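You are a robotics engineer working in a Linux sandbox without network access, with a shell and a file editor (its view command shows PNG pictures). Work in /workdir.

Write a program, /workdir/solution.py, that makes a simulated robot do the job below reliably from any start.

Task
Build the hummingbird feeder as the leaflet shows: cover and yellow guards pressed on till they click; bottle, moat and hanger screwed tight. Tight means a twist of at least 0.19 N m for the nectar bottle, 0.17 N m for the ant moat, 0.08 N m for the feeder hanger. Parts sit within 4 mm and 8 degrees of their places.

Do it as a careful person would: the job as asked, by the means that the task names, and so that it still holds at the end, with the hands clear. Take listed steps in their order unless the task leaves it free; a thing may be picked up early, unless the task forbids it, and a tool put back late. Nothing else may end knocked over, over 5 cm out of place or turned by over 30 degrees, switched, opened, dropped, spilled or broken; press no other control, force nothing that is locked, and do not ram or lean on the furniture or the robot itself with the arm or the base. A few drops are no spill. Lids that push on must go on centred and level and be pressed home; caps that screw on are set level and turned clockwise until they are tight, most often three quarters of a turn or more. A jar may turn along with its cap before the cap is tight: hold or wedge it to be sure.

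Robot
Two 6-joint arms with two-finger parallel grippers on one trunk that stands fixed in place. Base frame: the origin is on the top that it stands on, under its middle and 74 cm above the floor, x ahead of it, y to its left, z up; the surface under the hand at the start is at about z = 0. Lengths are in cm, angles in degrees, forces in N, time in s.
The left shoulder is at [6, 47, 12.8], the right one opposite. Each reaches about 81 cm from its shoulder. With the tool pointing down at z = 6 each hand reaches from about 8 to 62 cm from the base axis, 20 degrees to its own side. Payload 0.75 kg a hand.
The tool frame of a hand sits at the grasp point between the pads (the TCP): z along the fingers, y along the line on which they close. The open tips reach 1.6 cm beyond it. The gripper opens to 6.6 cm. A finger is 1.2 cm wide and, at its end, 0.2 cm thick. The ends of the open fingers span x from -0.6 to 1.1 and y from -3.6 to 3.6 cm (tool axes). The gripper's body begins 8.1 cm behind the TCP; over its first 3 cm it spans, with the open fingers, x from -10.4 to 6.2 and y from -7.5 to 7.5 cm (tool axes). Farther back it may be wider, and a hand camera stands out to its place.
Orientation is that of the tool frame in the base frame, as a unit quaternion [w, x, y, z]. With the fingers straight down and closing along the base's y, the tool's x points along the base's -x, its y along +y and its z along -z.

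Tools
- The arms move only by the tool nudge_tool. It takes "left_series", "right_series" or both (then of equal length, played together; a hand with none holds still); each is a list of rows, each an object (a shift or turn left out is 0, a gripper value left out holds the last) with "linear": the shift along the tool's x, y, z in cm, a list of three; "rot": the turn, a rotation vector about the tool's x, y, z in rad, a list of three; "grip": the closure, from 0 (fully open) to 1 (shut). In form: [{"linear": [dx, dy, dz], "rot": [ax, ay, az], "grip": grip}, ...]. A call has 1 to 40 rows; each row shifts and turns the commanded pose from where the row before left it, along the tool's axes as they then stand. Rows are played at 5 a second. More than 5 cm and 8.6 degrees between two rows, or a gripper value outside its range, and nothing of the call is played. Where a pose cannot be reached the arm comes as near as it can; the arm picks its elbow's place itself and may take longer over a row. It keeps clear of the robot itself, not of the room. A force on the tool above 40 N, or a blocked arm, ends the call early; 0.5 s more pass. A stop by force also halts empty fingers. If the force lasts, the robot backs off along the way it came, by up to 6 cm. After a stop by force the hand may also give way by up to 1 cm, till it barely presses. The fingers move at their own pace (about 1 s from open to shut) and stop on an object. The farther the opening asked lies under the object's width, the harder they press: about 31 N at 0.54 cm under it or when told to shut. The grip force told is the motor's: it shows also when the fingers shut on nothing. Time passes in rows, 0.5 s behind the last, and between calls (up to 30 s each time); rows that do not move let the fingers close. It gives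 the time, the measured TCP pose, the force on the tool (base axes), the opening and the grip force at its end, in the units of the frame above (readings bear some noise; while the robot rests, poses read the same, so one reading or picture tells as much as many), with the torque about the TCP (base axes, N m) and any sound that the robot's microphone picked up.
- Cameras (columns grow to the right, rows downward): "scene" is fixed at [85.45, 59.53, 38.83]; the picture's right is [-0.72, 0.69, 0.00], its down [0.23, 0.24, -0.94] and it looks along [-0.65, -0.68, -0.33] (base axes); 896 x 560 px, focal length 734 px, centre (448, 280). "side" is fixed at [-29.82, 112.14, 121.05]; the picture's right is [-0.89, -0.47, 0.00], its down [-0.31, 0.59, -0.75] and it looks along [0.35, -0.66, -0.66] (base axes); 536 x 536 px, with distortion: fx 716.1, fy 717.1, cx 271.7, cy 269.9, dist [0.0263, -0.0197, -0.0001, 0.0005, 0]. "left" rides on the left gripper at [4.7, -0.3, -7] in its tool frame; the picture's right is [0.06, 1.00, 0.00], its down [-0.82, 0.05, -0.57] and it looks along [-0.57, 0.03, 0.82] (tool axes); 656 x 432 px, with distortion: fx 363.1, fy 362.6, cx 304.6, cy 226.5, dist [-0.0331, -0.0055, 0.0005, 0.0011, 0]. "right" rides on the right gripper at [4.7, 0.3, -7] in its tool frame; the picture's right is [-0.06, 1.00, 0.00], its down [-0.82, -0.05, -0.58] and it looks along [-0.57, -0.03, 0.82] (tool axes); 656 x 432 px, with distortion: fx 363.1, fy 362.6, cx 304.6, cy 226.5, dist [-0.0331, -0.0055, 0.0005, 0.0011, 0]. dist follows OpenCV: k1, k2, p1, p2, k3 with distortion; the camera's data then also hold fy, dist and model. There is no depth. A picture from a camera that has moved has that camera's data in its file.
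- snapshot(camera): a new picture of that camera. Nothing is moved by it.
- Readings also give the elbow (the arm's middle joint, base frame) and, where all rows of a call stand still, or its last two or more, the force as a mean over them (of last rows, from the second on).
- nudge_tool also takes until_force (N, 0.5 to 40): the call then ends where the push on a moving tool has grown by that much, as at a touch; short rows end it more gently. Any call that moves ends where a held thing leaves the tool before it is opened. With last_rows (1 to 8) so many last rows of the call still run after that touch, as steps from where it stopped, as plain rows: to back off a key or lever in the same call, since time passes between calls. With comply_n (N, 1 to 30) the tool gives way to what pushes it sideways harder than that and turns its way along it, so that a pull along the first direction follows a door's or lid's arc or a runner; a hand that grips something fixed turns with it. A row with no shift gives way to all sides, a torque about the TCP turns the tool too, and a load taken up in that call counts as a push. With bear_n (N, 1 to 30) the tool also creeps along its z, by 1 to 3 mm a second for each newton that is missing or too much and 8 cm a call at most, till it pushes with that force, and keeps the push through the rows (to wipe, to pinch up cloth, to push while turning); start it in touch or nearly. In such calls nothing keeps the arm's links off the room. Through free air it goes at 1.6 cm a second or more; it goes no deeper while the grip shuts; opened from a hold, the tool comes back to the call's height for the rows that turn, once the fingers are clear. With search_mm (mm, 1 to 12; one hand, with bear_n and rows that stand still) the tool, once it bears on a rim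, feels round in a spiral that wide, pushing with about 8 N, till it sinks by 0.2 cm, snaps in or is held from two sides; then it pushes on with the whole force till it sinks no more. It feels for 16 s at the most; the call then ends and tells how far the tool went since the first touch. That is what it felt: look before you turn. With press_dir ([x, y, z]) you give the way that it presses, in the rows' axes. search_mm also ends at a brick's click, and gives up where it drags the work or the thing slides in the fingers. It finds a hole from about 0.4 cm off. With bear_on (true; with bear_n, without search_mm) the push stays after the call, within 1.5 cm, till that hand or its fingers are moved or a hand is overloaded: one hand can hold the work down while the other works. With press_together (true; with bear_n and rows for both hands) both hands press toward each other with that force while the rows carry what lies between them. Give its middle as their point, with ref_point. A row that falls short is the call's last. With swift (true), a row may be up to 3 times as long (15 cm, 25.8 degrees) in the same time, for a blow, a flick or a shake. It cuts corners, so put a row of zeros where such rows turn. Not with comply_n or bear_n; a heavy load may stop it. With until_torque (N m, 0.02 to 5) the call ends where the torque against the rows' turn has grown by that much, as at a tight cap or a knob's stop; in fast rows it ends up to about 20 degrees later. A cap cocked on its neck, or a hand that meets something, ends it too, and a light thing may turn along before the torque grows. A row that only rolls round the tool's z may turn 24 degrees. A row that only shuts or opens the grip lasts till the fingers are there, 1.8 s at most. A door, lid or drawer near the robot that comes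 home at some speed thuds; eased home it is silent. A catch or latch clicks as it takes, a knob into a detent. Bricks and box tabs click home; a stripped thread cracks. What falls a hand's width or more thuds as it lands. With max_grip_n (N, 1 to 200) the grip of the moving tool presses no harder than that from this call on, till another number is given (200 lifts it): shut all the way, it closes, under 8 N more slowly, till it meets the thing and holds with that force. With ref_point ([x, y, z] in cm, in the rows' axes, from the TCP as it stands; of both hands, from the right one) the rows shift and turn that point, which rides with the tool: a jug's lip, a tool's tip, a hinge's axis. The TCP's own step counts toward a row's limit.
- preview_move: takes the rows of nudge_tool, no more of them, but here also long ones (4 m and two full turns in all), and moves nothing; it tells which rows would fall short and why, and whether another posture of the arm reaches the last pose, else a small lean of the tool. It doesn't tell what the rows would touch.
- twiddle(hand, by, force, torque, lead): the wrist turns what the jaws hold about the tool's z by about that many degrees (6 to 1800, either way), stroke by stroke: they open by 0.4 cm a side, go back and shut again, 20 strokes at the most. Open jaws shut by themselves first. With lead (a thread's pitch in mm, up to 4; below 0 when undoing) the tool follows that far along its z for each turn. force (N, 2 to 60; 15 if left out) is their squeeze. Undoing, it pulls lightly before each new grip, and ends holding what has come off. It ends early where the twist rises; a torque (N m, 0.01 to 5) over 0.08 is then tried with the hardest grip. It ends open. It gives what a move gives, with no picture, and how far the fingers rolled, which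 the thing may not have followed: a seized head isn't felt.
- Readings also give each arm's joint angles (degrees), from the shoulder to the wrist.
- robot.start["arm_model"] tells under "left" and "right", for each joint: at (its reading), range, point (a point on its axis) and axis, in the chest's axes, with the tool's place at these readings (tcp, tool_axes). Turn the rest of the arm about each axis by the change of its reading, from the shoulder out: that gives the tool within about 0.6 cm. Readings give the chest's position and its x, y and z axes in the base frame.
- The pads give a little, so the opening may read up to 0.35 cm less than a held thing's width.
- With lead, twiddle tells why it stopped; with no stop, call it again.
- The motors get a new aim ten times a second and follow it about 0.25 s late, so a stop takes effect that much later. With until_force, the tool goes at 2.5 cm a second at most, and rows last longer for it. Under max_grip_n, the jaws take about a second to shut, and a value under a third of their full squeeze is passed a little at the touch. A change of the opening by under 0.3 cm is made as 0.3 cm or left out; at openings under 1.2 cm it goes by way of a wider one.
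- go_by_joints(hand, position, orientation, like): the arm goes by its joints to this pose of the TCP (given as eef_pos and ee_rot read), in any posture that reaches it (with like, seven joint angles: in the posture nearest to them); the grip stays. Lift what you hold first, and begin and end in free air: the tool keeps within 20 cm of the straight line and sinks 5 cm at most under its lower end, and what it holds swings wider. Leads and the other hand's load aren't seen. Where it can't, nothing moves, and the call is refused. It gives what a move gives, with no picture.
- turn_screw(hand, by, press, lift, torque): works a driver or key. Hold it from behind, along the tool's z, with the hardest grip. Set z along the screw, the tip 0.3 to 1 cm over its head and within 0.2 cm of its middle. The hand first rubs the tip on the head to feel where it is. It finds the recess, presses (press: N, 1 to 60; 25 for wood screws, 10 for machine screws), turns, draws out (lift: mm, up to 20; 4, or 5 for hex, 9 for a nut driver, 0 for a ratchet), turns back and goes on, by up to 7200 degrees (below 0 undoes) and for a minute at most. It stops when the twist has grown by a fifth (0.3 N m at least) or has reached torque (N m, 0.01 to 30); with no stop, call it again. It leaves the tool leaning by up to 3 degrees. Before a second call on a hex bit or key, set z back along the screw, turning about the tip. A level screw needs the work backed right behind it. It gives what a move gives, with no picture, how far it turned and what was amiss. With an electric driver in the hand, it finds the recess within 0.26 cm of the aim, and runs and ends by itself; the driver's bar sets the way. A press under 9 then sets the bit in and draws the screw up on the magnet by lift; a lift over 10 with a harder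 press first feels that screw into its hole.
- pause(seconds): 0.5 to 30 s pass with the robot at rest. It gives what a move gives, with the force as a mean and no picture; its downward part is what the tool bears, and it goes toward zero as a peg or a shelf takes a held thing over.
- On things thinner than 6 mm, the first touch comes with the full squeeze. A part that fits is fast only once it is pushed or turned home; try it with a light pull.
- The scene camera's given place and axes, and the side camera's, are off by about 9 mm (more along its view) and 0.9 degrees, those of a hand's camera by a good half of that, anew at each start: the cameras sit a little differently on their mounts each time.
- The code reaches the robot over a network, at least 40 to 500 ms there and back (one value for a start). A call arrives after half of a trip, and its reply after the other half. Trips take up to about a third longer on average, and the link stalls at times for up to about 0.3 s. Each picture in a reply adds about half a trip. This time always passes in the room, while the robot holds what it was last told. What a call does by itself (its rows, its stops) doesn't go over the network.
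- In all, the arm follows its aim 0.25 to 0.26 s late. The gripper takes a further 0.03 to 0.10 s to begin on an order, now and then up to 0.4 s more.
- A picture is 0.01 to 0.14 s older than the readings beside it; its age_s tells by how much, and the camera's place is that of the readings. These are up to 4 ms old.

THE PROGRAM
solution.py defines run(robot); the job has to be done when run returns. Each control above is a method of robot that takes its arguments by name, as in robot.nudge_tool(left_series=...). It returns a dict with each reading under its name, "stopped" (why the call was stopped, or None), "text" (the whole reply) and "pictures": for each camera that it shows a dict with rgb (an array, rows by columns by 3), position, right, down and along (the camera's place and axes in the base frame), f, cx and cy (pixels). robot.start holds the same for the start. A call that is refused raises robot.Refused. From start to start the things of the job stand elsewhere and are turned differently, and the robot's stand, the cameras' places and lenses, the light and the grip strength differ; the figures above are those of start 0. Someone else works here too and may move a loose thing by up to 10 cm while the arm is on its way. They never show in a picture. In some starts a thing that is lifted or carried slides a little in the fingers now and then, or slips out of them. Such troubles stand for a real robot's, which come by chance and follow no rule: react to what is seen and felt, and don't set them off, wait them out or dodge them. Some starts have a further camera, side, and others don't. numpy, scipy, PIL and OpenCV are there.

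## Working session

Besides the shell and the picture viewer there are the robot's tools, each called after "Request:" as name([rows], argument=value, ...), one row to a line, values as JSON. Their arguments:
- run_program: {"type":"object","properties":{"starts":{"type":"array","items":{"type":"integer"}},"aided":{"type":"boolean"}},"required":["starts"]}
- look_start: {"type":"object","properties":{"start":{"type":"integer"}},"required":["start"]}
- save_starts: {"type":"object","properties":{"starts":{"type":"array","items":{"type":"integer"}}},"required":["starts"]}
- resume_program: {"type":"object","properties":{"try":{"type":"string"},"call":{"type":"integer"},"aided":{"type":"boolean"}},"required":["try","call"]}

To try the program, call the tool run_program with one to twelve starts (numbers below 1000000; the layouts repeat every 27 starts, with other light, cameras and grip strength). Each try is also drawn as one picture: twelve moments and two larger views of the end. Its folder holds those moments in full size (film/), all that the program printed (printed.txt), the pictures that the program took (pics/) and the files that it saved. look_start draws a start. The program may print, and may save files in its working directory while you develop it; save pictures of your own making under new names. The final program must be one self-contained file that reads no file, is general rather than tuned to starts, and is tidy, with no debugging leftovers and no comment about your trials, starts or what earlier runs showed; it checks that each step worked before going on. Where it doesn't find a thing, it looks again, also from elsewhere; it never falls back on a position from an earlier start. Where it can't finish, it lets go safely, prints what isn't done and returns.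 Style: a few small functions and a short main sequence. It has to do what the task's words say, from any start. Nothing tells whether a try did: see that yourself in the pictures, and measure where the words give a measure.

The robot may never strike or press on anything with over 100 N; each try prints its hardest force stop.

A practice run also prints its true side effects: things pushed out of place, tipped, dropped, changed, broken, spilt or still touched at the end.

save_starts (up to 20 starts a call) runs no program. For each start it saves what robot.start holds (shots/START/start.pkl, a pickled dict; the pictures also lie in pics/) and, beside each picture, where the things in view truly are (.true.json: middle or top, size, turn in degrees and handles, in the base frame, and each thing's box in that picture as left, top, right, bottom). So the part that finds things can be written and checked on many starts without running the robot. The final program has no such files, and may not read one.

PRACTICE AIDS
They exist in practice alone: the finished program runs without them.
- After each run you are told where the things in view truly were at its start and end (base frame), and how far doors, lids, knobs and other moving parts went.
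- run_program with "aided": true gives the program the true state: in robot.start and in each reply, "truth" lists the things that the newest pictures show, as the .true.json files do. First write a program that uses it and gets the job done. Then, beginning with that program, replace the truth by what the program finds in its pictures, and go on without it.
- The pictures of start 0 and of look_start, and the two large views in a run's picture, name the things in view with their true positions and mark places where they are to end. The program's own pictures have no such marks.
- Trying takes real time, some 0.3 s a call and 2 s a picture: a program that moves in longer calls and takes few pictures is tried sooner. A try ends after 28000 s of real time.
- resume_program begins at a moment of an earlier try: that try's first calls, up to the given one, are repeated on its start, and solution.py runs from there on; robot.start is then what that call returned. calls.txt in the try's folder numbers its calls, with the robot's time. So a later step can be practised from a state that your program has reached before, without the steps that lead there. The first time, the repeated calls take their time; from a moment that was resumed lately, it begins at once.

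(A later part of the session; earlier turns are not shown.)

```bash
cd /workdir; cat src/i_bench.py src/j_plan.py src/k_hands.py
```

```text
# ---------------------------------------------------------------- the table and what is on it

FAR = 3.0                           # clearances are told up to this
CAMERA = np.array([4.7, 0.0, -7.0])
SIGHT = turn(Y, -18)[:3, 2]         # a direction that the camera sees past the fingers


class Part:
    def __init__(self, kind, T):
        self.kind, self.T, self.fitted = kind, T, False

    def middle(self):
        return middle_of(self.kind, self.T)


def awkwardness(q):
    """A price for postures near the limits of the arm; endless where there is none."""
    over = np.stack([(50 - q[..., 2]) / 20, (q[..., 2] - 130) / 20, (30 - np.abs(q[..., 4])) / 8,
                     np.abs(q[..., 3]) / 110, np.abs(q[..., 5]) / 400, (np.abs(q[..., 5]) - 130) / 25])
    return np.nan_to_num((np.maximum(over, 0) ** 2).sum(0), nan=np.inf)


class Bench:
    """What is known to be on the table, and how the arms get round it."""

    def __init__(self, arms, views):
        self.arms, self.fixtures, self.parts = arms, find_fixtures(views), []
        self.busy = None            # the arm that is out over the table
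        self.take_stock(views, KINDS)

    def loose(self, kind):
        return [part for part in self.parts if part.kind is kind and not part.fitted]

    def fitted(self, kind):
        return [part for part in self.parts if part.kind is kind and part.fitted]

    def room(self, points, radii=0.0, skip=None, table=True):
        """How far balls are from the table and from all that is on it."""
        points, radii = points.astype(np.float32), np.broadcast_to(radii, points.shape[:-1])
        free = np.minimum(points[..., 2] - radii, FAR) if table else np.full(radii.shape, FAR)
        reach = radii.max(initial=0) + FAR
        for shape, T in self.fixtures + [(part.kind.shape, part.T) for part in self.parts if part is not skip]:
            own = (points - T[:3, 3].astype(np.float32)) @ T[:3, :3].astype(np.float32)
            near = ((own > shape.low - reach) & (own < shape.high + reach)).all(-1)
            if near.any():
                free[near] = np.minimum(free[near], shape.distance(own[near]) - radii[near])
        return free

    def clearance(self, arm, q, hand, skip=None):
        """How far the arm is from all things at joint angles q; `hand` is the balls that ride with its tool."""
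        return self.room(*arm.body(q, hand), skip).min(-1)

    def travel(self, arm, goal, held=None):
        """Brings an arm to joint angles, by a way that is clear for it and for the part it holds."""
        hand, start = hand_balls(arm.gap()), arm.joints()
        if held:
            hand = np.vstack([hand, balls(carry(arm.hold, held.kind.shape.skin[::5]), 0.2)])
        best = -np.inf, None
        for up, fold in ((0, 0), (8, 0), (16, 0), (25, 10), (35, 25), (50, 30)):
            lift = np.array([0, -up, fold, 0, 0, 0])
            for vias in ([(start + goal) / 2 + lift], [start + lift, goal + lift]) if up else ([],):
                stops = np.array([start, *vias, goal])
                if np.isnan(arm.solve(arm.tool_at(stops[1:]))).any() and vias:
                    continue
                path = np.vstack([np.linspace(a, b, int(np.abs(b - a).max() / 3) + 4) for a, b in zip(stops, stops[1:])])
                free, places = self.clearance(arm, path, hand, held), arm.tool_at(path)[:, :3, 3]
                need = np.minimum(2.0, np.minimum(*[free[end] + 0.15 * length(places - places[end]) for end in (0, -1)]) - 0.3)
                best = max(best, (min((free - need).min(), 0), stops[1:]), key=lambda way: way[0])
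            if best[0] == 0:
                break
        log('  travel', arm.name, goal, len(best[1]), best[0])  # DEV
        if best[0] < -1.2:
            raise Trouble(f"the {arm.name} arm finds no clear way")
        for q in best[1]:
            arm.swing(q)

    def use(self, arm):
        """Parks the arm that was at work, if it is another."""
        if self.busy not in (None, arm):
            self.travel(self.busy, parked(self.busy))
        self.busy = arm

    def nearest_arm(self, place):
        return min(self.arms, key=lambda arm: length(arm.shoulder[:3, 3] - place) - 6 * (arm is self.busy))

    def close_views(self, arm, part, count=2, slant=35, distance=14):
        """Pictures of a part from near by, from different sides."""
        self.use(arm)
        place, radius = part.middle(), part.kind.shape.radius
        turns = (turn(Z, np.arange(0, 360, 20))[:, None] @ turn(Y, np.arange(-60, 61, 12)) @ TOOL_DOWN).reshape(-1, 4, 4)
        tools = np.vstack([shift(place) @ turns @ shift(-CAMERA - (distance + more + 1.5 * radius) * SIGHT) for more in (0, 5)])
        q = arm.solve(tools)
        reached = np.isfinite(q).all(-1)
        q, eyes = q[reached], carry(tools[reached], CAMERA[None])[:, 0]
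        ways = unit(eyes - place)
        hidden = self.room(place + ways[:, None] * (radius + np.arange(1, 12, 0.7))[:, None], skip=part, table=False).min(-1) < 0.7
        cost = awkwardness(q) + ((np.degrees(np.arccos(ways[:, 2])) - slant) / 15) ** 2 + 4 * hidden + length(eyes - place) / 5
        cost[self.clearance(arm, q, hand_balls(arm.gap())) < 2] = np.inf
        views = []
        for _ in range(count):
            if not np.isfinite(cost).any():
                raise Trouble(f"the {arm.name} camera cannot get to the {part.kind.name}")
            best = np.argmin(cost + length(q - arm.joints()) / 120)
            self.travel(arm, q[best])
            views.append(arm.look())
            cost += 10 * np.maximum(1 - length(ways - ways[best]) / 0.9, 0)
        return views

    def floors_at(self, place, radius):
        """Heights of what a part near a place may lie on."""
        spots = place * (1, 1, 0) + around(8, min(0.7 * radius, 4))[:, :3, 3] - 0.15 * Z
        on_board = np.any([shape.distance(carry(inv(T), spots)) < 0 for shape, T in self.fixtures[4::2]], axis=0)
        return sorted(set(0.7 * on_board))

    def inspect(self, part):
        """Looks closely at how a loose part lies. False if it is not there."""
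        kind, place = part.kind, part.middle()
        views = self.close_views(self.nearest_arm(place), part)
        T, quality = pose_at(kind, views, place, self.floors_at(place, kind.shape.radius), part.T)
        log('inspect', kind.name, quality, 'moved', middle_of(kind, T) - place, 'tilt', tilt_of(T), 'at', middle_of(kind, T))  # DEV
        if quality > 0.35:
            part.T = T
        return quality > 0.35

    def look_for(self, part):
        """Looks for a part round the place where it was."""
        self.parts.remove(part)
        self.take_stock(self.close_views(self.nearest_arm(part.middle()), part, 4, 25, 27), [part.kind])

    def take_stock(self, views, kinds):
        """Finds the parts of these kinds that are missing."""
        for kind in kinds:
            missing = kind.count - len(self.loose(kind) + self.fitted(kind))
            heights = {BOTTLE: (5, 8), HANGER: (1.3,)}.get(kind, (kind.shape.middle[2] + 0.3,))
            places = [place for place in (likely_places(kind, views, heights) if missing else [])
                      if min(shape.distance(carry(inv(T), place[None]))[0] for shape, T in self.fixtures[:4]) > 0.5
                      and all(length(part.middle() - place) > 1.5 for part in self.parts)]
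            found = [pose_at(kind, views, place, self.floors_at(place, kind.shape.radius)) for place in places[:missing + 2]]
            for T, quality in sorted(found, key=lambda pair: -pair[1]):
                taken = np.mean(self.room(carry(T, kind.shape.inside), table=False) < 0) > 0.3
                if missing and quality > 0.2 and not taken:
                    self.parts.append(Part(kind, T))
                    missing -= 1
                    log('stock', kind.name, quality, middle_of(kind, T), tilt_of(T))  # DEV
# ---------------------------------------------------------------- choosing grasps

PITCHES = np.arange(-180, 180, 15)  # of the fingers, from the part's axis
RISE = 3.5                          # how far a part is lifted and lowered


@lru_cache
def grasps(kind):
    """Tool frames in a part's frame, by pitch and by turn about its axis; NaN where the hand would touch the part."""
    radius, height, width = kind.grip
    turns = np.arange(0, 360, kind.period if kind.period in (60, 90) else 15) + 45 * (radius > 0)
    pad = (0.0 if kind in SCREWED else 0.3, 0, 1.15)
    G = turn(Z, turns) @ shift((0, radius, height)) @ turn(Y, PITCHES)[:, None] @ TOOL_DOWN @ shift(np.negative(pad))
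    shut, coming = hand_balls(width), hand_balls(opening(kind))[:, :3]
    points = np.vstack([shut[shut[:, 2] < 0.3, :3]] + [coming - back * Z for back in (0, 1, 2)])
    clear = np.array([kind.shape.distance(carry(row, points)).min(-1) > -0.03 for row in G])
    return np.where(clear[..., None, None], G, np.nan)


def opening(kind):
    return min(kind.grip[2] + 1.5, FULL_GAP)


def standoff(kind, G):
    """How far the hand goes back from a grasp to be clear of the part."""
    skin = carry(inv(G), kind.shape.skin[::3])
    return np.maximum(3.0 - skin[..., 2].min(-1), 4.5)


def effort(bench, arm, part, T, G, slack=0.0):
    """The price of taking or leaving a part at pose(s) T with grasp(s) G; endless where it cannot be done."""
    tools = T @ G
    cost = np.full(tools.shape[:-2], np.inf)
    fair = (np.abs(tools[..., 2, 1]) < 0.14 + slack) & (tools[..., 2, 2] < 0.1)
    tools, back = tools[fair], np.multiply.outer(standoff(part.kind, np.broadcast_to(G, tools.shape)[fair]), -Z)
    if not len(tools):
        return cost
    q = arm.solve(np.stack([tools, tools @ shift(back / 2), tools @ shift(back), shift(RISE * Z) @ tools], 1))
    price = awkwardness(q).max(1) + (tilt_of(tools @ TOOL_DOWN) / 40) ** 2
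    price[np.abs(q - q[:, :1]).max((1, 2)) > 40] = np.inf
    for stop in range(3):
        left = np.isfinite(price)
        free = bench.clearance(arm, q[left, stop], hand_balls(opening(part.kind)), part)
        price[left] += np.where(free < -slack, np.inf, np.maximum(1 - free / 0.5, 0) ** 2)
    cost[fair] = price
    return cost


def efforts(bench, part, T):
    """The prices of all grasps of a part at pose T, by arm, pitch and turn."""
    return np.array([effort(bench, arm, part, T, grasps(part.kind)) for arm in bench.arms])


def free_poses(bench, part, near, tilts, count=7):
    """Poses in which a part can be put on the bare table, near a place."""
    kind, found = part.kind, []
    spots = box_points((8, -36, 0), (48, 36, 0), 2)
    turns = np.vstack([turn(Z, np.arange(0, 360, 45) if tilt else np.zeros(1)) @ turn(Y, tilt) for tilt in tilts])
    turns = standing_on(kind, turns @ turn(Z, 90 * (kind is HANGER)) @ shift(-kind.shape.middle), 0)
    margin = kind.shape.high[0] + 2.5
    spots = spots[bench.room(spots + 0.7 * Z, margin, part, table=False) > 0]
    while len(spots) and len(found) < count:
        spot = spots[np.argmin(length(spots - near))]
        poses = shift(spot) @ turns
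        poses = poses[bench.room(carry(poses, kind.shape.skin[::3]), 0, part, table=False).min(-1) > 1.5]
        found += [poses] if len(poses) else []
        spots = spots[length(spots - spot) > (5 if len(poses) else 1)]
    return [T for poses in found for T in poses]


def plan(bench, part, goal):
    """The arm and grasp for a part's next move, and where it is put down on the way if it cannot go straight to its goal."""
    takes, leaves = efforts(bench, part, part.T), efforts(bench, part, goal).min(-1)
    cost, stop = takes.min(-1) + leaves, None
    if cost.min() > 6:
        best = cost.min()
        near = (part.middle() + 2 * goal[:3, 3]) / 3 * (1, 1, 0)
        for T in free_poses(bench, part, near, part.kind.stops):
            there = efforts(bench, part, T).min(-1)
            rest = min((there + leaves).min(), 12 + tilt_of(T) / 5 + length(T[:3, 3] - goal[:3, 3]) / 5)
            if (takes.min(-1) + there).min() + rest + 3 < best:
                cost, stop = takes.min(-1) + there, T
                best = cost.min() + rest + 3
    if not np.isfinite(cost.min()):
        raise Trouble(f"no hand can get at the {part.kind.name}")
    arm, pitch = np.unravel_index(cost.argmin(), cost.shape)
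    log('plan', part.kind.name, bench.arms[arm].name, 'pitch', PITCHES[pitch], 'cost', cost.min(), 'stop', None if stop is None else (stop[:3, 3], tilt_of(stop)))  # DEV
    return bench.arms[arm], grasps(part.kind)[pitch, takes[arm, pitch].argmin()], stop
# ---------------------------------------------------------------- taking and leaving parts

def confirm(part, view):
    """The pose of a part as a new picture shows it, which must be about where it was."""
    tilt = 0.001 if part.T[2, 2] > 0.9999 else 1.5
    T, quality = fit(part.kind, [view], part.T, (0.2, 0.2, 0.03, tilt, tilt, 2), 0.4)
    log('  confirm', part.kind.name, quality, six_of(inv(part.T) @ T))  # DEV
    if quality < 0.25:
        raise Trouble(f"the {part.kind.name} is not where it was")
    return T


def check_hold(arm, part, view):
    """Sees whether a part is still in the fingers, and how it sits there."""
    if abs(arm.gap() - part.kind.grip[2]) > 0.3 + 0.15 * part.kind.grip[2]:
        raise Trouble(f"the {part.kind.name} is not in the fingers")
    tool = arm.pose()
    T, quality = fit(part.kind, [view], tool @ arm.hold, (0.25, 0.15, 0.2, 1.5, 4, 1.5), 0.6, tool @ shift(1.15 * Z), 500, True)
    log('  hold', part.kind.name, quality, 'gap', arm.gap(), six_of(shift(-1.15 * Z) @ inv(tool) @ T @ inv(arm.hold) @ shift(1.15 * Z)))  # DEV
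    arm.hold, part.T = inv(tool) @ T, T


def take(bench, arm, part, G):
    """Grips a part and lifts it."""
    bench.use(arm)
    arm.grip(opening(part.kind))
    bench.travel(arm, arm.solve(part.T @ G @ shift(-standoff(part.kind, G) * Z)))
    part.T = confirm(part, arm.look())
    arm.enter(part.T @ G, 1.8 * (part.T @ G)[:3, 2], pace=0.7)
    log('  at grasp', six_of(inv(part.T @ G) @ arm.pose()), arm.read('ft_force'))  # DEV
    arm.grip()
    arm.hold = inv(arm.pose()) @ part.T
    arm.hold[1, 3] -= (arm.hold @ inv(inv(G)))[1, 3]
    log('  gripped', arm.gap(), arm.read('gripper_force'), arm.read('ft_force'))  # DEV
    arm.line(shift(RISE * Z) @ arm.pose())
    check_hold(arm, part, arm.look())


def carry_over(bench, arm, part, goal, turns):
    """Brings the part in hand over a goal, in the handiest of these turns about its axis. Returns the turn."""
    turns = turn(Z, turns)
    cost = effort(bench, arm, part, goal @ turns, inv(arm.hold), 0.4)
    if not np.isfinite(cost.min()):
        raise Trouble(f"the {part.kind.name} cannot be brought to its place")
    q = arm.solve(shift(RISE * Z) @ goal @ turns @ inv(arm.hold))
    best = np.argmin(cost + np.nan_to_num(length(q - arm.joints())) / 300)
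    bench.travel(arm, q[best], part)
    return turns[best]


def let_go(arm, part):
    """Opens the fingers and draws them back."""
    part.T, back = arm.pose() @ arm.hold, standoff(part.kind, inv(arm.hold))
    arm.grip(opening(part.kind))
    arm.hold = None
    arm.line(arm.pose() @ shift(-back * Z))


def bear_down(arm, newtons, point, click=False):
    """Presses a point of the tool down till the force is felt, or a click is heard. Returns whether one was."""
    felt = 0.0
    for _ in range(14):
        reply = arm.bear(np.clip(newtons + 2 - felt, 3, 7), point)
        felt = arm.read("mean force")[2]
        log('    bear', felt, arm.pose()[:3, 3])  # DEV
        if click and heard_click(reply):
            return True
        if felt > newtons:
            break
    return False


def heard_click(reply):
    return any(line.startswith("heard") and ("snap" in line or "click" in line) for line in reply["text"].splitlines())


SWEPT = Shape(*[tube(0, radius, low, 30) for radius, low in ((4.5, -1.6), (5.7, 1), (7, 3), (8.2, 7), (11, 9))])   # by a rolling hand
TIP = np.array([0.35, 0, 1.6])


def steady(bench, arm, cover, other_tool):
    """Presses shut fingers on the cover's rim so that the feeder cannot spin, out of the other hand's way."""
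    spots = cover.T @ around(4, 5.1) @ shift(1.45 * Z)
    slants = turn(Z, np.arange(-60, 61, 15))[:, None, None] @ turn(Y, np.arange(20, 70, 8))[:, None] @ turn(Z, np.arange(0, 360, 45))
    tools = (spots[:, None] @ slants.reshape(-1, 4, 4) @ TOOL_DOWN @ shift(-TIP)).reshape(-1, 4, 4)
    q = arm.solve(np.stack([tools, tools @ shift(-5 * Z)], 1))
    cost = awkwardness(q).max(1) + (tilt_of(tools @ TOOL_DOWN) / 50) ** 2
    left, hand = np.isfinite(cost), hand_balls(0)
    points, radii = arm.body(q[left, 0], hand[hand[:, 2] < 0.5])
    apart, free = (SWEPT.distance(points - other_tool[:3, 3]) - radii).min(-1), bench.room(points, radii).min(-1)
    cost[left] += np.where((apart < 0.7) | (free < 0.1), np.inf, np.maximum(4 - apart, 0) ** 2 / 2)
    best = cost.argmin()
    log('apart', np.sort(apart[free > 0.1])[-3:], apart[cost[left].argmin()])  # DEV
    if not np.isfinite(cost[best]):
        raise Trouble("the feeder cannot be held")
    log('steady', q[best, 0], tilt_of(tools[best] @ TOOL_DOWN), cost[best])  # DEV
    bench.use(arm)
    arm.grip()
    bench.travel(arm, q[best, 1])
    arm.line(shift(0.5 * Z) @ tools[best])
    arm.line(shift(-0.2 * Z) @ tools[best], 0.4)
    bear_down(arm, 17, TIP)
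```

```bash
cd /workdir; cat src/g_parts.py src/e_tour.py src/f_fit.py src/h_find.py; cat dev/exp.py dev/devlib.py; cat solution.py; cat tools/lg.sh
```

```text
# ---------------------------------------------------------------- the feeder's parts

class Kind:
    """A sort of part. Its frame lies under its middle, with z up as it stands in the finished feeder."""

    def __init__(self, name, looks, outline, period, rests, stops, grip, count=1):
        self.name, self.count = name, count
        self.looks = looks              # the shape that each of its colours has
        self.colour, self.shape = next(iter(looks.items()))
        self.outline = outline          # about how long its outlines are
        self.period = period            # the turn after which it looks the same; 0 if it is round
        self.rests = rests              # the tilts at which it can lie
        self.stops = stops              # the tilts at which it may be put down on its way
        self.grip = grip                # where the pads go: distance from the axis, height, width


BASIN = Kind("basin", {"red": Shape(tube(0, 6.5, 0, 0.65, 0.2), tube(5.4, 5.7, 0, 3.0, 0.1))}, 38, 0, [0], [0], (5.55, 2.2, 0.3))
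RING = Kind("perch ring", {"green": Shape(
    tube(5.83, 6.34, 0, 1.5, 0.08), tube(8.0, 8.59, 0.47, 1.03, 0.26),
    *[tube(0, 0.22, -1, 1, 0, at @ shift(0.75 * Z) @ turn(Y, 90)) for at in around(4, 7.2)])}, 140, 90, [0], [0], (6.08, 1.25, 0.5))
NOZZLES = around(4, 5.02, 45)
COVER = Kind("cover", {"red": Shape(
    tube(0, 6.79, 0.47, 1.12, 0.18), tube(0, 5.3, 0, 1), tube(1.28, 1.9, 1, 3.0),
    *[tube(0, 0.4, 1, 3.25, 0.3, at) for at in NOZZLES])}, 38, 90, [0], [0], (0, 2.2, 3.8))
FLOWER = Kind("flower", {"white": Shape(
    tube(0.46, 0.85, 0, 1.15, 0.05), *[tube(0, 0.62, 1.05, 1.55, 0.08, at) for at in around(6, 1.08)])},
    11, 60, [0, 49, 180], [0, 49, 75], (0, 1.15, 3.3), 4)
GUARD = Kind("bee guard", {"yellow": Shape(tube(0, 0.76, 0, 1.25, 0.05), tube(0, 0.76, 0.3, 1.6, 0.5))},
             5.5, 0, [0, 90, 180], [0, 90, 105], (0, 1.1, 1.55), 4)
STRIPES = 5.07 + 1.565 * np.arange(4)
BOTTLE = Kind("nectar bottle", {
    "milky": Shape(tube(0, 2.68, 2.6, 12.05, 1.8), tube(0, 1.22, 0, 4, 0.1), tube(0, 0.05, 11, 13.4)),
    "stripe": Shape(*[tube(2.62, 2.78, z - 0.08, z + 0.08, 0.08) for z in STRIPES]),
    "red": Shape(tube(0, 0.4, 12.2, 13.4, 0.1))}, 70, 0, [0, 57, 68, 79, 90], [90], (0, 8.0, 5.4))
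MOAT = Kind("ant moat", {"red": Shape(tube(0, 2.61, 0, 2.7, 0.15), tube(0, 0.4, 2, 4.02, 0.1))},
            17, 0, [0, 90, 155], [0, 90], (0, 1.6, 5.2))
HANGER = Kind("hanger", {"green": Shape(
    tube(0, 1.07, 0, 1.7, 0.1), tube(0.88, 1.4, -0.27, 0.27, 0.2, shift(3.03 * Z) @ turn(X, 90)))},
    17, 180, [0, 90], [0, 90], (0, 1.0, 2.2))
KINDS = [BASIN, RING, COVER, FLOWER, GUARD, BOTTLE, MOAT, HANGER]
SCREWED = {BOTTLE: 0.19, MOAT: 0.17, HANGER: 0.08}      # the twist in N m at which each is tight

POST = Shape(tube(0, 4.5, 0, 3.8), tube(0, 3.6, 0, 11.5), tube(0, 2.0, 0, 70, 0, shift(11 * Z) @ turn(Y, -9)))
PLINTH = Shape(tube(0, 10.6, -1, 1.2), tube(0, 7.0, 0, 19))
BOARDS = [((13, 25), Shape(*[tube(0, 0.45, 0, 1.5, 0, shift((3.5, y, 0))) for y in (-9.9, -3.3, 3.3, 9.9)])),
          ((8, 23), Shape(tube(0, 2.1, 0, 2.3, 0, shift(-7.5 * Y))))]


def middle_of(kind, T):
    return T[..., :3, :3] @ kind.shape.middle + T[..., :3, 3]


def lowest(kind, T):
    """The height of a part's lowest point."""
    return carry(T, kind.shape.skin)[..., 2].min(-1)


def standing_on(kind, T, height):
    return shift(np.multiply.outer(height - lowest(kind, T), Z)) @ T
# ---------------------------------------------------------------- looking round

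# Where the left hand looks from, and the right one in mirror image: x, y, z, lean, yaw, bank.
TOUR = [(25, 41, 19, -28, -25, 0), (39, 37, 19, -8, 10, 0), (39, 20, 19, -5, 20, 0), (32, 8, 19, 5, 35, 0),
        (24, 4, 19, 10, -70, 0), (15, 19, 20, -15, -15, 0), (23, 24, 19, -22, 15, 15), (27, 16, 19, 0, 110, -20),
        (33, 8, 19, 35, 160, 0), (37, 34, 19, 10, 165, 0), (28, 22, 19, 10, -130, 15), (27, 30, 19, -5, -60, -20),
        (27, 36, 20, -10, 35, 0)]
PARK = (24, 46, 24)


def parked(arm):
    return arm.solve(arm.leaning(np.multiply(PARK, (1, arm.side, 1))))


def look_round(arms):
    views = []
    arms[1].swing(parked(arms[1]))
    for arm in arms:
        for x, y, z, *angles in TOUR:
            arm.swing(arm.solve(arm.leaning((x, arm.side * y, z), *angles)))
            views.append(arm.look())
        arm.swing(parked(arm))
    return views
# ---------------------------------------------------------------- fitting shapes to pictures

def trust(view, place):
    return 1 / (1 + (length(place - view.eye) / 20) ** 2)


def rays_near(views, colour, middle, radius, most):
    """Eyes and rays of a colour's outlines that pass through a ball, each weighted by its length of outline."""
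    found = [np.zeros((0, 7))]
    for view in views:
        rays, way = view.edges(colour), middle - view.eye
        rays = rays[(length(np.cross(rays, way)) < radius) & (rays @ way > 0)]
        stride = len(rays) // most + 1
        rays, weight = rays[::stride], stride * trust(view, middle) * length(way) / view.K[0, 0] / 1.3
        found.append(np.c_[np.tile(view.eye, (len(rays), 1)), rays, np.full(len(rays), weight)])
    return np.split(np.vstack(found), [3, 6], axis=1)


def fit(kind, views, guess, spread, reach=0.6, pivot=None, most=200, shaded=False):
    """The pose near `guess` at which a part fits the outlines of its colours, and how well it does (0 to about 1).

    `spread` is how far the guess may be off, as a shift and a turn of the frame `pivot`. With `shaded`, the
    part's colour may be dulled, and sharp edges of any colour count as well.
    """
    middle = middle_of(kind, guess)
    pivot = shift(middle) if pivot is None else pivot
    looks = {**kind.looks, "any": kind.shape} if shaded else kind.looks
    bundles = [(shape, *rays_near(views, colour, middle, kind.shape.radius + reach, most)) for colour, shape in looks.items()]
    x, stiffness = np.zeros(6), np.diag(1.0 / np.square(spread))
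    for width in np.geomspace(reach, 0.16, int(5 + 4 * reach)).tolist() + [0.16] * 2:
        moved = pivot @ frame(x)
        T = moved @ inv(pivot) @ guess
        H, pull, outline = stiffness.copy(), -stiffness @ x, 0.0
        for shape, eyes, rays, weights in bundles:
            own_rays = rays @ T[:3, :3]
            points, off = shape.graze(carry(inv(T), eyes), own_rays, width)
            normal = shape.slope(points)
            normal = unit(normal - own_rays * (normal * own_rays).sum(1, keepdims=True) + 1e-9) @ T[:3, :3].T
            lever = np.radians(np.cross(carry(T, points) - moved[:3, 3], normal))
            J = np.c_[normal @ pivot[:3, :3], lever @ pivot[:3, :3]]
            w = weights[:, 0] * np.maximum(1 - (off / width) ** 2, 0) ** 2
            H, pull, outline = H + 400 * (J.T * w) @ J, pull + 400 * J.T @ (w * off), outline + w.sum()
        x = x + np.linalg.solve(H, pull)
    T = pivot @ frame(x) @ inv(pivot) @ guess
    seen, shown = showing(kind, views, T)
    return T, shown / (seen + 0.01) * outline / (kind.outline * (seen + 0.02))


def showing(kind, views, T):
    """How much of a part at T is in sight, and how much shows its colour, summed over the views."""
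    points = carry(T, kind.shape.inside)
    return sum((trust(view, T[:3, 3]) * np.mean(view.share(kind.colour, points), axis=1) for view in views), np.zeros(2))
# ---------------------------------------------------------------- finding parts

MAP_CORNER, MAP_SIZE, MAP_STEP = np.array([-2.0, -56.0]), (220, 374), 0.3


def votes(views, colour, height):
    """A map of the table: at each place, the share of the views that show a colour at that height."""
    grid = table_grid(MAP_CORNER, MAP_SIZE, MAP_STEP, height)
    seen, hits = np.zeros((2, *MAP_SIZE), np.float32)
    for view in views:
        weight = 1 / (1 + (((grid - view.eye.astype(np.float32)) ** 2).sum(-1) / 35 ** 2) ** 2)
        in_sight, coloured = view.share(colour, grid)
        seen, hits = seen + weight * in_sight, hits + weight * coloured
    return hits / (seen + 0.03)


def rectangle_in(share, size):
    """The frame of the rectangle that stands out best in a map."""
    span = MAP_STEP * np.arange(-int(max(size) / MAP_STEP / 2) - 8, int(max(size) / MAP_STEP / 2) + 9)
    grid, found = np.stack(np.meshgrid(span, span, indexing="ij"), -1), []
    for angle in range(-20, 21):
        out = (np.abs(grid @ turn(Z, angle)[:2, :2]) - np.divide(size, 2)).max(-1)
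        score = cv2.filter2D(share, -1, contrast(out < 0, (out > 0) & (out < 1.0)), borderType=cv2.BORDER_CONSTANT)
        found.append((score.max(), angle, *np.unravel_index(score.argmax(), score.shape)))
    _, angle, *cell = max(found)
    return shift([*(MAP_CORNER + MAP_STEP * np.array(cell)), 0]) @ turn(Z, angle)


def contrast(inside, outside, weight=1.0):
    return (inside / inside.sum() - weight * outside / outside.sum()).astype(np.float32)


def find_fixtures(views):
    """What stands on the table besides the parts, as (shape, frame)."""
    leaflet = rectangle_in(votes(views, "white", 0.6), (4, 42)) @ shift(-2.5 * X)
    fixtures = [(Box((0, -21.3, -25), (16, 21.3, 31)), leaflet @ turn(Y, 30)), (POST, np.eye(4))]
    fixtures += [(PLINTH, view.arm.shoulder @ shift(-view.arm.shoulder[2, 3] * Z)) for view in (views[0], views[-1])]
    grid = table_grid(MAP_CORNER, MAP_SIZE, MAP_STEP)
    brown = votes(views, "board", 0.7) * (1 - votes(views, "red", 1.0)) * (grid[..., 0] < leaflet[0, 3])
    for (depth, width), studs in BOARDS:
        board, T = Box((-depth / 2, -width / 2, -1), (depth / 2, width / 2, 0.7)), rectangle_in(brown, (depth, width))
        brown = brown * (board.distance(carry(inv(T), grid)) > 0.3)
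        fixtures += [(board, T), (studs, T)]
    return fixtures


def likely_places(kind, views, heights):
    """Places, best first, where a blot of the part's colour and size stands out."""
    radius = 6.4 if kind is RING else kind.shape.high[0] * (1.3 if kind is HANGER else 1)
    span = MAP_STEP * np.arange(-int(radius / MAP_STEP) - 5, int(radius / MAP_STEP) + 6)
    out = np.hypot(span, span[:, None]) - radius
    pattern = contrast((out < 0) & (out > (-0.7 if kind is RING else -9)), (out > 0.3) & (out < 1.2), 0.4 if kind is BOTTLE else 1)
    found = []
    for height in heights:
        score = cv2.filter2D(votes(views, "striped" if kind is BOTTLE else kind.colour, height), -1, pattern)
        peaks = np.argwhere((score > 0.25) & (score == cv2.dilate(score, np.ones((7, 7)))))
        found += [(score[i, j], *(MAP_CORNER + MAP_STEP * np.array([i, j])), height) for i, j in peaks]
    places = []
    for _, *place in sorted(found, reverse=True):
        if all(length(np.subtract(place, other)) > radius + 1 for other in places):
            places.append(np.array(place))
    return places


def resting_poses(kind, place, floor):
    """Ways in which a part may lie with its middle over a place."""
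    poses = []
    for tilt in kind.rests:
        upright = tilt % 180 == 0
        rolls = np.arange(0, kind.period or 1, min(kind.period / 3, 45) or 1)
        poses += [turn(Z, heading) @ turn(Y, tilt) @ turn(Z, roll)
                  for heading in ([0] if upright else range(0, 360, 12 if kind is BOTTLE else 60))
                  for roll in (rolls if upright else rolls[::2])]
    return standing_on(kind, shift(place) @ np.array(poses) @ shift(-kind.shape.middle), floor)


def striped_poses(views, poses):
    """Of the bottle's poses, shifted about, those whose stripes and stud fall best on the pictures'."""
    poses = (shift(box_points((-4, -4, 0), (4, 4, 0), 0.5))[:, None] @ poses).reshape(-1, 4, 4).astype(np.float32)
    axis, score = poses[:, None, :3, 2], np.zeros(len(poses))
    middles, arc = poses[:, None, :3, 3] + np.float32(STRIPES)[:, None] * axis, np.radians(np.float32([-50, -17, 17, 50]))
    for view in views[:4]:
        across = unit(np.cross(axis, np.float32(view.eye) - middles))
        out = np.cross(across, axis)[:, :, None] * np.cos(arc)[:, None] + across[:, :, None] * np.sin(arc)[:, None]
        for colour, points in (("stripe", middles[:, :, None] + 2.7 * out), ("red", poses[:, None, :3, 3] + 12.9 * axis)):
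            mask = np.float32(view.colours[colour] > 127) * view.clear
            near = np.clip(cv2.GaussianBlur(mask, (0, 0), 3) - cv2.GaussianBlur(mask, (0, 0), 10), -0.1, 0.2)
            score += view.sample(near, points.reshape(len(poses), -1, 3)).mean(1) * (1 if colour == "stripe" else 0.2)
    best = []
    while len(best) < 6:
        best.append(poses[score.argmax()].astype(float))
        score[length(poses[:, :3, 3] - best[-1][:3, 3]) < 1.5] = -np.inf
    return best


def resting_fit(kind, views, guess, reach=0.6, most=200, rise=1.0):
    """Fits a part that lies still; one that stands upright is taken to stay so."""
    tilt = 0.001 if abs(guess[2, 2]) > 0.9999 else 15
    return fit(kind, views, guess, (2, 2, rise, tilt, tilt, 30), reach, most=most)


def levelled(kind, T):
    """The pose turned about the part's middle till it stands exactly upright, or upside down."""
    axis, pivot = np.cross(T[:3, 2], np.sign(T[2, 2]) * Z), shift(middle_of(kind, T))
    return pivot @ spin(np.degrees(np.arcsin(length(axis))) * unit(axis + 1e-12)) @ inv(pivot) @ T


def bore_seen(views, T):
    """Above 0 if a guard at T has its dark bore at the lower end, below 0 if it is the other way up."""
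    total = 0.0
    for view in views:
        facing = unit(view.eye - middle_of(GUARD, T)) @ T[:3, 2]
        rings = [carry(T, around(12, r)[:, :3, 3] + (1.6 if facing > 0 else 0) * Z) for r in (0.17, 0.3, 0.66)]
        if view.sample(view.clear, rings[2]).all():
            inner, middle, rim = [view.sample(view.rgb[..., 1], ring).mean() + 5 for ring in rings]
            total += trust(view, T[:3, 3]) * facing ** 3 * np.log((inner + middle) / 2 / rim / 0.75)
    return total


def nozzles_lined_up(views, T, span=45.0):
    """The cover's pose, turned about its axis to where the pictures show the nozzles' outlines."""
    poses = T @ turn(Z, np.arange(-span, span, 0.25))
    score = np.zeros(len(poses))
    angles = np.radians(np.r_[np.linspace(0, 180, 9), [180] * 5, np.linspace(180, 360, 5), [0] * 5])[:, None]
    heights = np.r_[[2.85] * 9, np.linspace(2.6, 1.4, 5), [1.2] * 5, np.linspace(1.4, 2.6, 5)][:, None]
    feet = (poses[:, None] @ NOZZLES)[:, :, None, :3, 3]
    for view in views:
        way = unit(feet + 2 * T[:3, 2] - view.eye)
        across = unit(np.cross(way, T[:3, 2]))
        out = np.cos(angles) * across + np.sin(angles) * np.cross(across, way)
        tone = np.log(cv2.GaussianBlur(view.rgb, (0, 0), 0.6).astype(np.float32) + 15)
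        inner, outer = [(feet + heights * T[:3, 2] + r * out).reshape(len(poses), -1, 3) for r in (0.33, 0.47)]
        step = np.minimum(length(view.sample(tone, inner) - view.sample(tone, outer)), 0.4)
        seen = view.sample(view.clear, outer)
        score += trust(view, T[:3, 3]) * (seen * (step - np.median(step[seen > 0]) if seen.any() else 0)).mean(1)
    return poses[np.convolve(score, np.hanning(9), "same").argmax()]


def spokes_lined_up(views, T):
    """The ring's pose, turned about its axis to where the pictures show its spokes."""
    poses = T @ turn(Z, np.arange(-45, 45))
    points = carry(poses, np.vstack([around(4, r)[:, :3, 3] + 0.75 * Z for r in (6.9, 7.2, 7.5)]))
    seen, green = np.sum([view.share("green", points) for view in views], axis=(0, 3))
    return poses[np.convolve(green / (seen + 1), np.hanning(7), "same").argmax()]


def pose_at(kind, views, place, floors, *known):
    """The way in which a part lies near a place on one of these floors, and how well that fits."""
    views = sorted((v for v in views if v.share(kind.colour, place[None])[0][0]), key=lambda v: length(v.eye - place))[:6]
    guesses = np.vstack([resting_poses(kind, place, floor) for floor in floors])
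    guesses = striped_poses(views, guesses) if kind is BOTTLE else guesses
    fits = [resting_fit(kind, views, T, 1.2 if kind.shape.radius > 6 and kind is not BOTTLE else 0.7, 30, 0.1)
            for T in [*guesses, *known]]
    final = []
    for T, _ in sorted(fits, key=lambda pair: -pair[1])[:4]:
        floor = min(floors, key=lambda height: abs(height - lowest(kind, T)))
        if abs(T[2, 2]) > 0.92:
            final.append(resting_fit(kind, views, standing_on(kind, levelled(kind, T), floor), 0.4, rise=0.02))
        else:
            T, quality = resting_fit(kind, views, T, 0.4)
            final.append((T, quality * (0.9 if -0.3 < lowest(kind, T) - floor < 0.8 else 0.6)))
    T, quality = max(final, key=lambda pair: pair[1])
    if kind is GUARD and bore_seen(views, T) < 0:
        T, quality = resting_fit(kind, views, T @ shift(1.6 * Z) @ turn(X, 180), 0.4, rise=0.02)
    return {COVER: nozzles_lined_up, RING: spokes_lined_up}.get(kind, lambda _, T: T)(views, T), quality
import sys; sys.path.insert(0,'/workdir/dev')
from ov import *
from devlib import log
def attach(robot,B):
    R=devlib.Rec(robot); reading=dict(robot.start); reading.pop('pictures',None)
    for a in B.arms: a.robot=R; a.reading=reading
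    return R
def save(B,name):
    B.arms[0].reading.pop('pictures',None)
    pickle.dump(B,open(name+'.pkl','wb')); log('SAVED',name,'calls',B.arms[0].robot.n)
def tr(R,*names):
    for t in R.truth or []:
        if any(n in t['name'] for n in names): log('   TRUE',t['name'],t['centre'],t['yaw'],t['tilt'],t['foot_top_z'])
def near(R,p,r=1.2):
    for x in R.truth or []:
        if x['name']==TN[p.kind.name] and length(np.subtract(x['centre'],p.middle()))<r: log('   TRUE',x['name'],x['centre'],x['yaw'],x['tilt'],x['foot_top_z'])
def fetch(B,p,goal):
    for _ in range(4):
        if not B.inspect(p): B.look_for(p); p=B.loose(p.kind)[-1]; B.inspect(p)
        arm,G,stop=plan(B,p,goal); take(B,arm,p,G)
        if stop is None: return arm,p
        t=carry_over(B,arm,p,stop,np.arange(0,360,15)); check_hold(arm,p,arm.look())
        arm.line(stop@t@inv(arm.hold),0.7); let_go(arm,p)
def tz(R,*names):
    return ' '.join('%s %s y%d t%d z%s'%(n,t['centre'][:2],t['yaw'],t['tilt'],t['foot_top_z'][0]) for n in names for t in R.truth or [] if n in t['name'] and 'board' not in t['name'])
def axial(B,arm,p,h,q6):
    T=shift(p.T[:3,3]+(h+1.15)*Z)@turn(Z,np.arange(0,360,5))@TOOL_DOWN; q=arm.solve(T); return T[np.nanargmin(np.abs(q[:,5]-q6))]
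import numpy as np, pickle, os, time, sys
np.set_printoptions(precision=2,suppress=True,linewidth=220)
_T0=time.time()
LOGFILE=[None]
def log(*a):
    s=' '.join((f'{x:.2f}' if isinstance(x,(float,np.floating)) else str(x)) for x in a)
    if LOGFILE[0]: open(LOGFILE[0],'a').write(s+'\n')
    else: print(s)
class Rec:
    """wraps the robot: logs every call; can be pickled without the robot"""
    def __init__(s,robot): s._r=robot; s.start=robot.start; s.Refused=robot.Refused; s.n=0; s.truth=robot.start.get('truth'); LOGFILE[0]=os.path.abspath('log.txt')
    def __getstate__(s): return {}
    def __setstate__(s,d): pass
    def __getattr__(s,k):
        if k.startswith('_'): raise AttributeError(k)
        f=getattr(s._r,k)
        def g(**a):
            try: r=f(**a)
            except s._r.Refused as e:
                log('   REFUSED',k,e); raise
            s.n+=1; s.truth=r.get('truth') or s.truth
            extra=[l for l in r['text'].split('\n') if not l.startswith(('left','right','chest','time_s','taken'))]
            open('calls_full.txt','a').write(f'--- {s.n} {k} {str(a)[:600]}\n{r["text"]}\n')
            if extra and k!='snapshot' or r['stopped']: log(f'   [{s.n} {k}]',r['stopped'] or '','|',' | '.join(extra))
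            return r
        return g
def load(*names):
    g={'log':log,'__name__':'sol'}
    import types; m=types.ModuleType('sol'); m.__dict__.update(g); sys.modules['sol']=m
    import glob
    for f in sorted(glob.glob('/workdir/src/[a-z]_*.py')):
        exec(compile(open(f).read(),f,'exec'),m.__dict__)
    return m
def kind_named(n): return [k for k in sys.modules['sol'].KINDS if k.name==n][0]
_load=load
def load():
    import copyreg
    m=_load(); copyreg.pickle(m.Kind,lambda k:(kind_named,(k.name,))); return m
import sys; sys.path.insert(0,'/workdir/dev')
from exp import *
def run(robot):
    B=pickle.load(open('/workdir/runs/020_start27/cd.pkl','rb')); R=attach(robot,B); left,arm=B.arms; R.snapshot(camera='scene')
    left.bear(6,TIP); p=B.fitted(BOTTLE)[0]
    arm.send([arm.sent+[0,0,0,0,0,20*k] for k in range(1,8)])
    for i in range(3):
        r=arm.call('twiddle',hand='right',by=1000,force=30,torque=0.28,lead=3); log(arm.joints()[5],arm.pose()[:3,3],arm.gap(),r['time_s'],tz(R,'bottle','cover'))
        if r['stopped']: break
    arm.sent=command_for(arm.joints(),0); arm.grip(6.6); arm.line(shift(6*Z)@arm.pose()); B.travel(arm,parked(arm)); left.line(left.pose()@shift(-5*Z))
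    p.T=shift(p.T[:3,3]*[1,1,0]+3.6*Z); vs=B.close_views(left,p,slant=60); p.T,q=fit(BOTTLE,vs,p.T,(1,1,1,.001,.001,10),.6); log('RESULT',q,p.T[:3,3]); near(R,p)
    b=p; p=B.loose(MOAT)[0]; goal=b.T@shift(12.8*Z); arm,p=fetch(B,p,goal)
    t=carry_over(B,arm,p,goal,np.arange(0,360,15)); v=arm.look(); check_hold(arm,p,v); near(R,p,3); log('est',p.middle(),tilt_of(p.T))
    tool=goal@t@inv(arm.hold); tip=arm.hold[:3,3]
    arm.enter(tool,-1.0*Z,tip,0.4); log('down',(arm.pose()@arm.hold)[:3,3],arm.read('ft_force'))
    bear_down(arm,5,tip); log((arm.pose()@arm.hold)[:3,3]); near(R,p,3)
    arm.bear(-5,tip); let_go(arm,p); 
    vs=B.close_views(arm,p,slant=70); T,q=fit(MOAT,vs,p.T,(1,1,1,10,10,10),.6); log('RESULT',q,T[:3,3],tilt_of(T)); p.T=T; p.fitted=True; near(R,p)
    save(B,'ce')
#!/bin/bash
cut -c1-${W:-150} runs/$1*/log.txt | grep -v "${V:-travel}" | awk '/ off /{printf "%s", $0; next} {print}' | sed 's/  */ /g; s/\[ /[/g; s/ \]/]/g'
```

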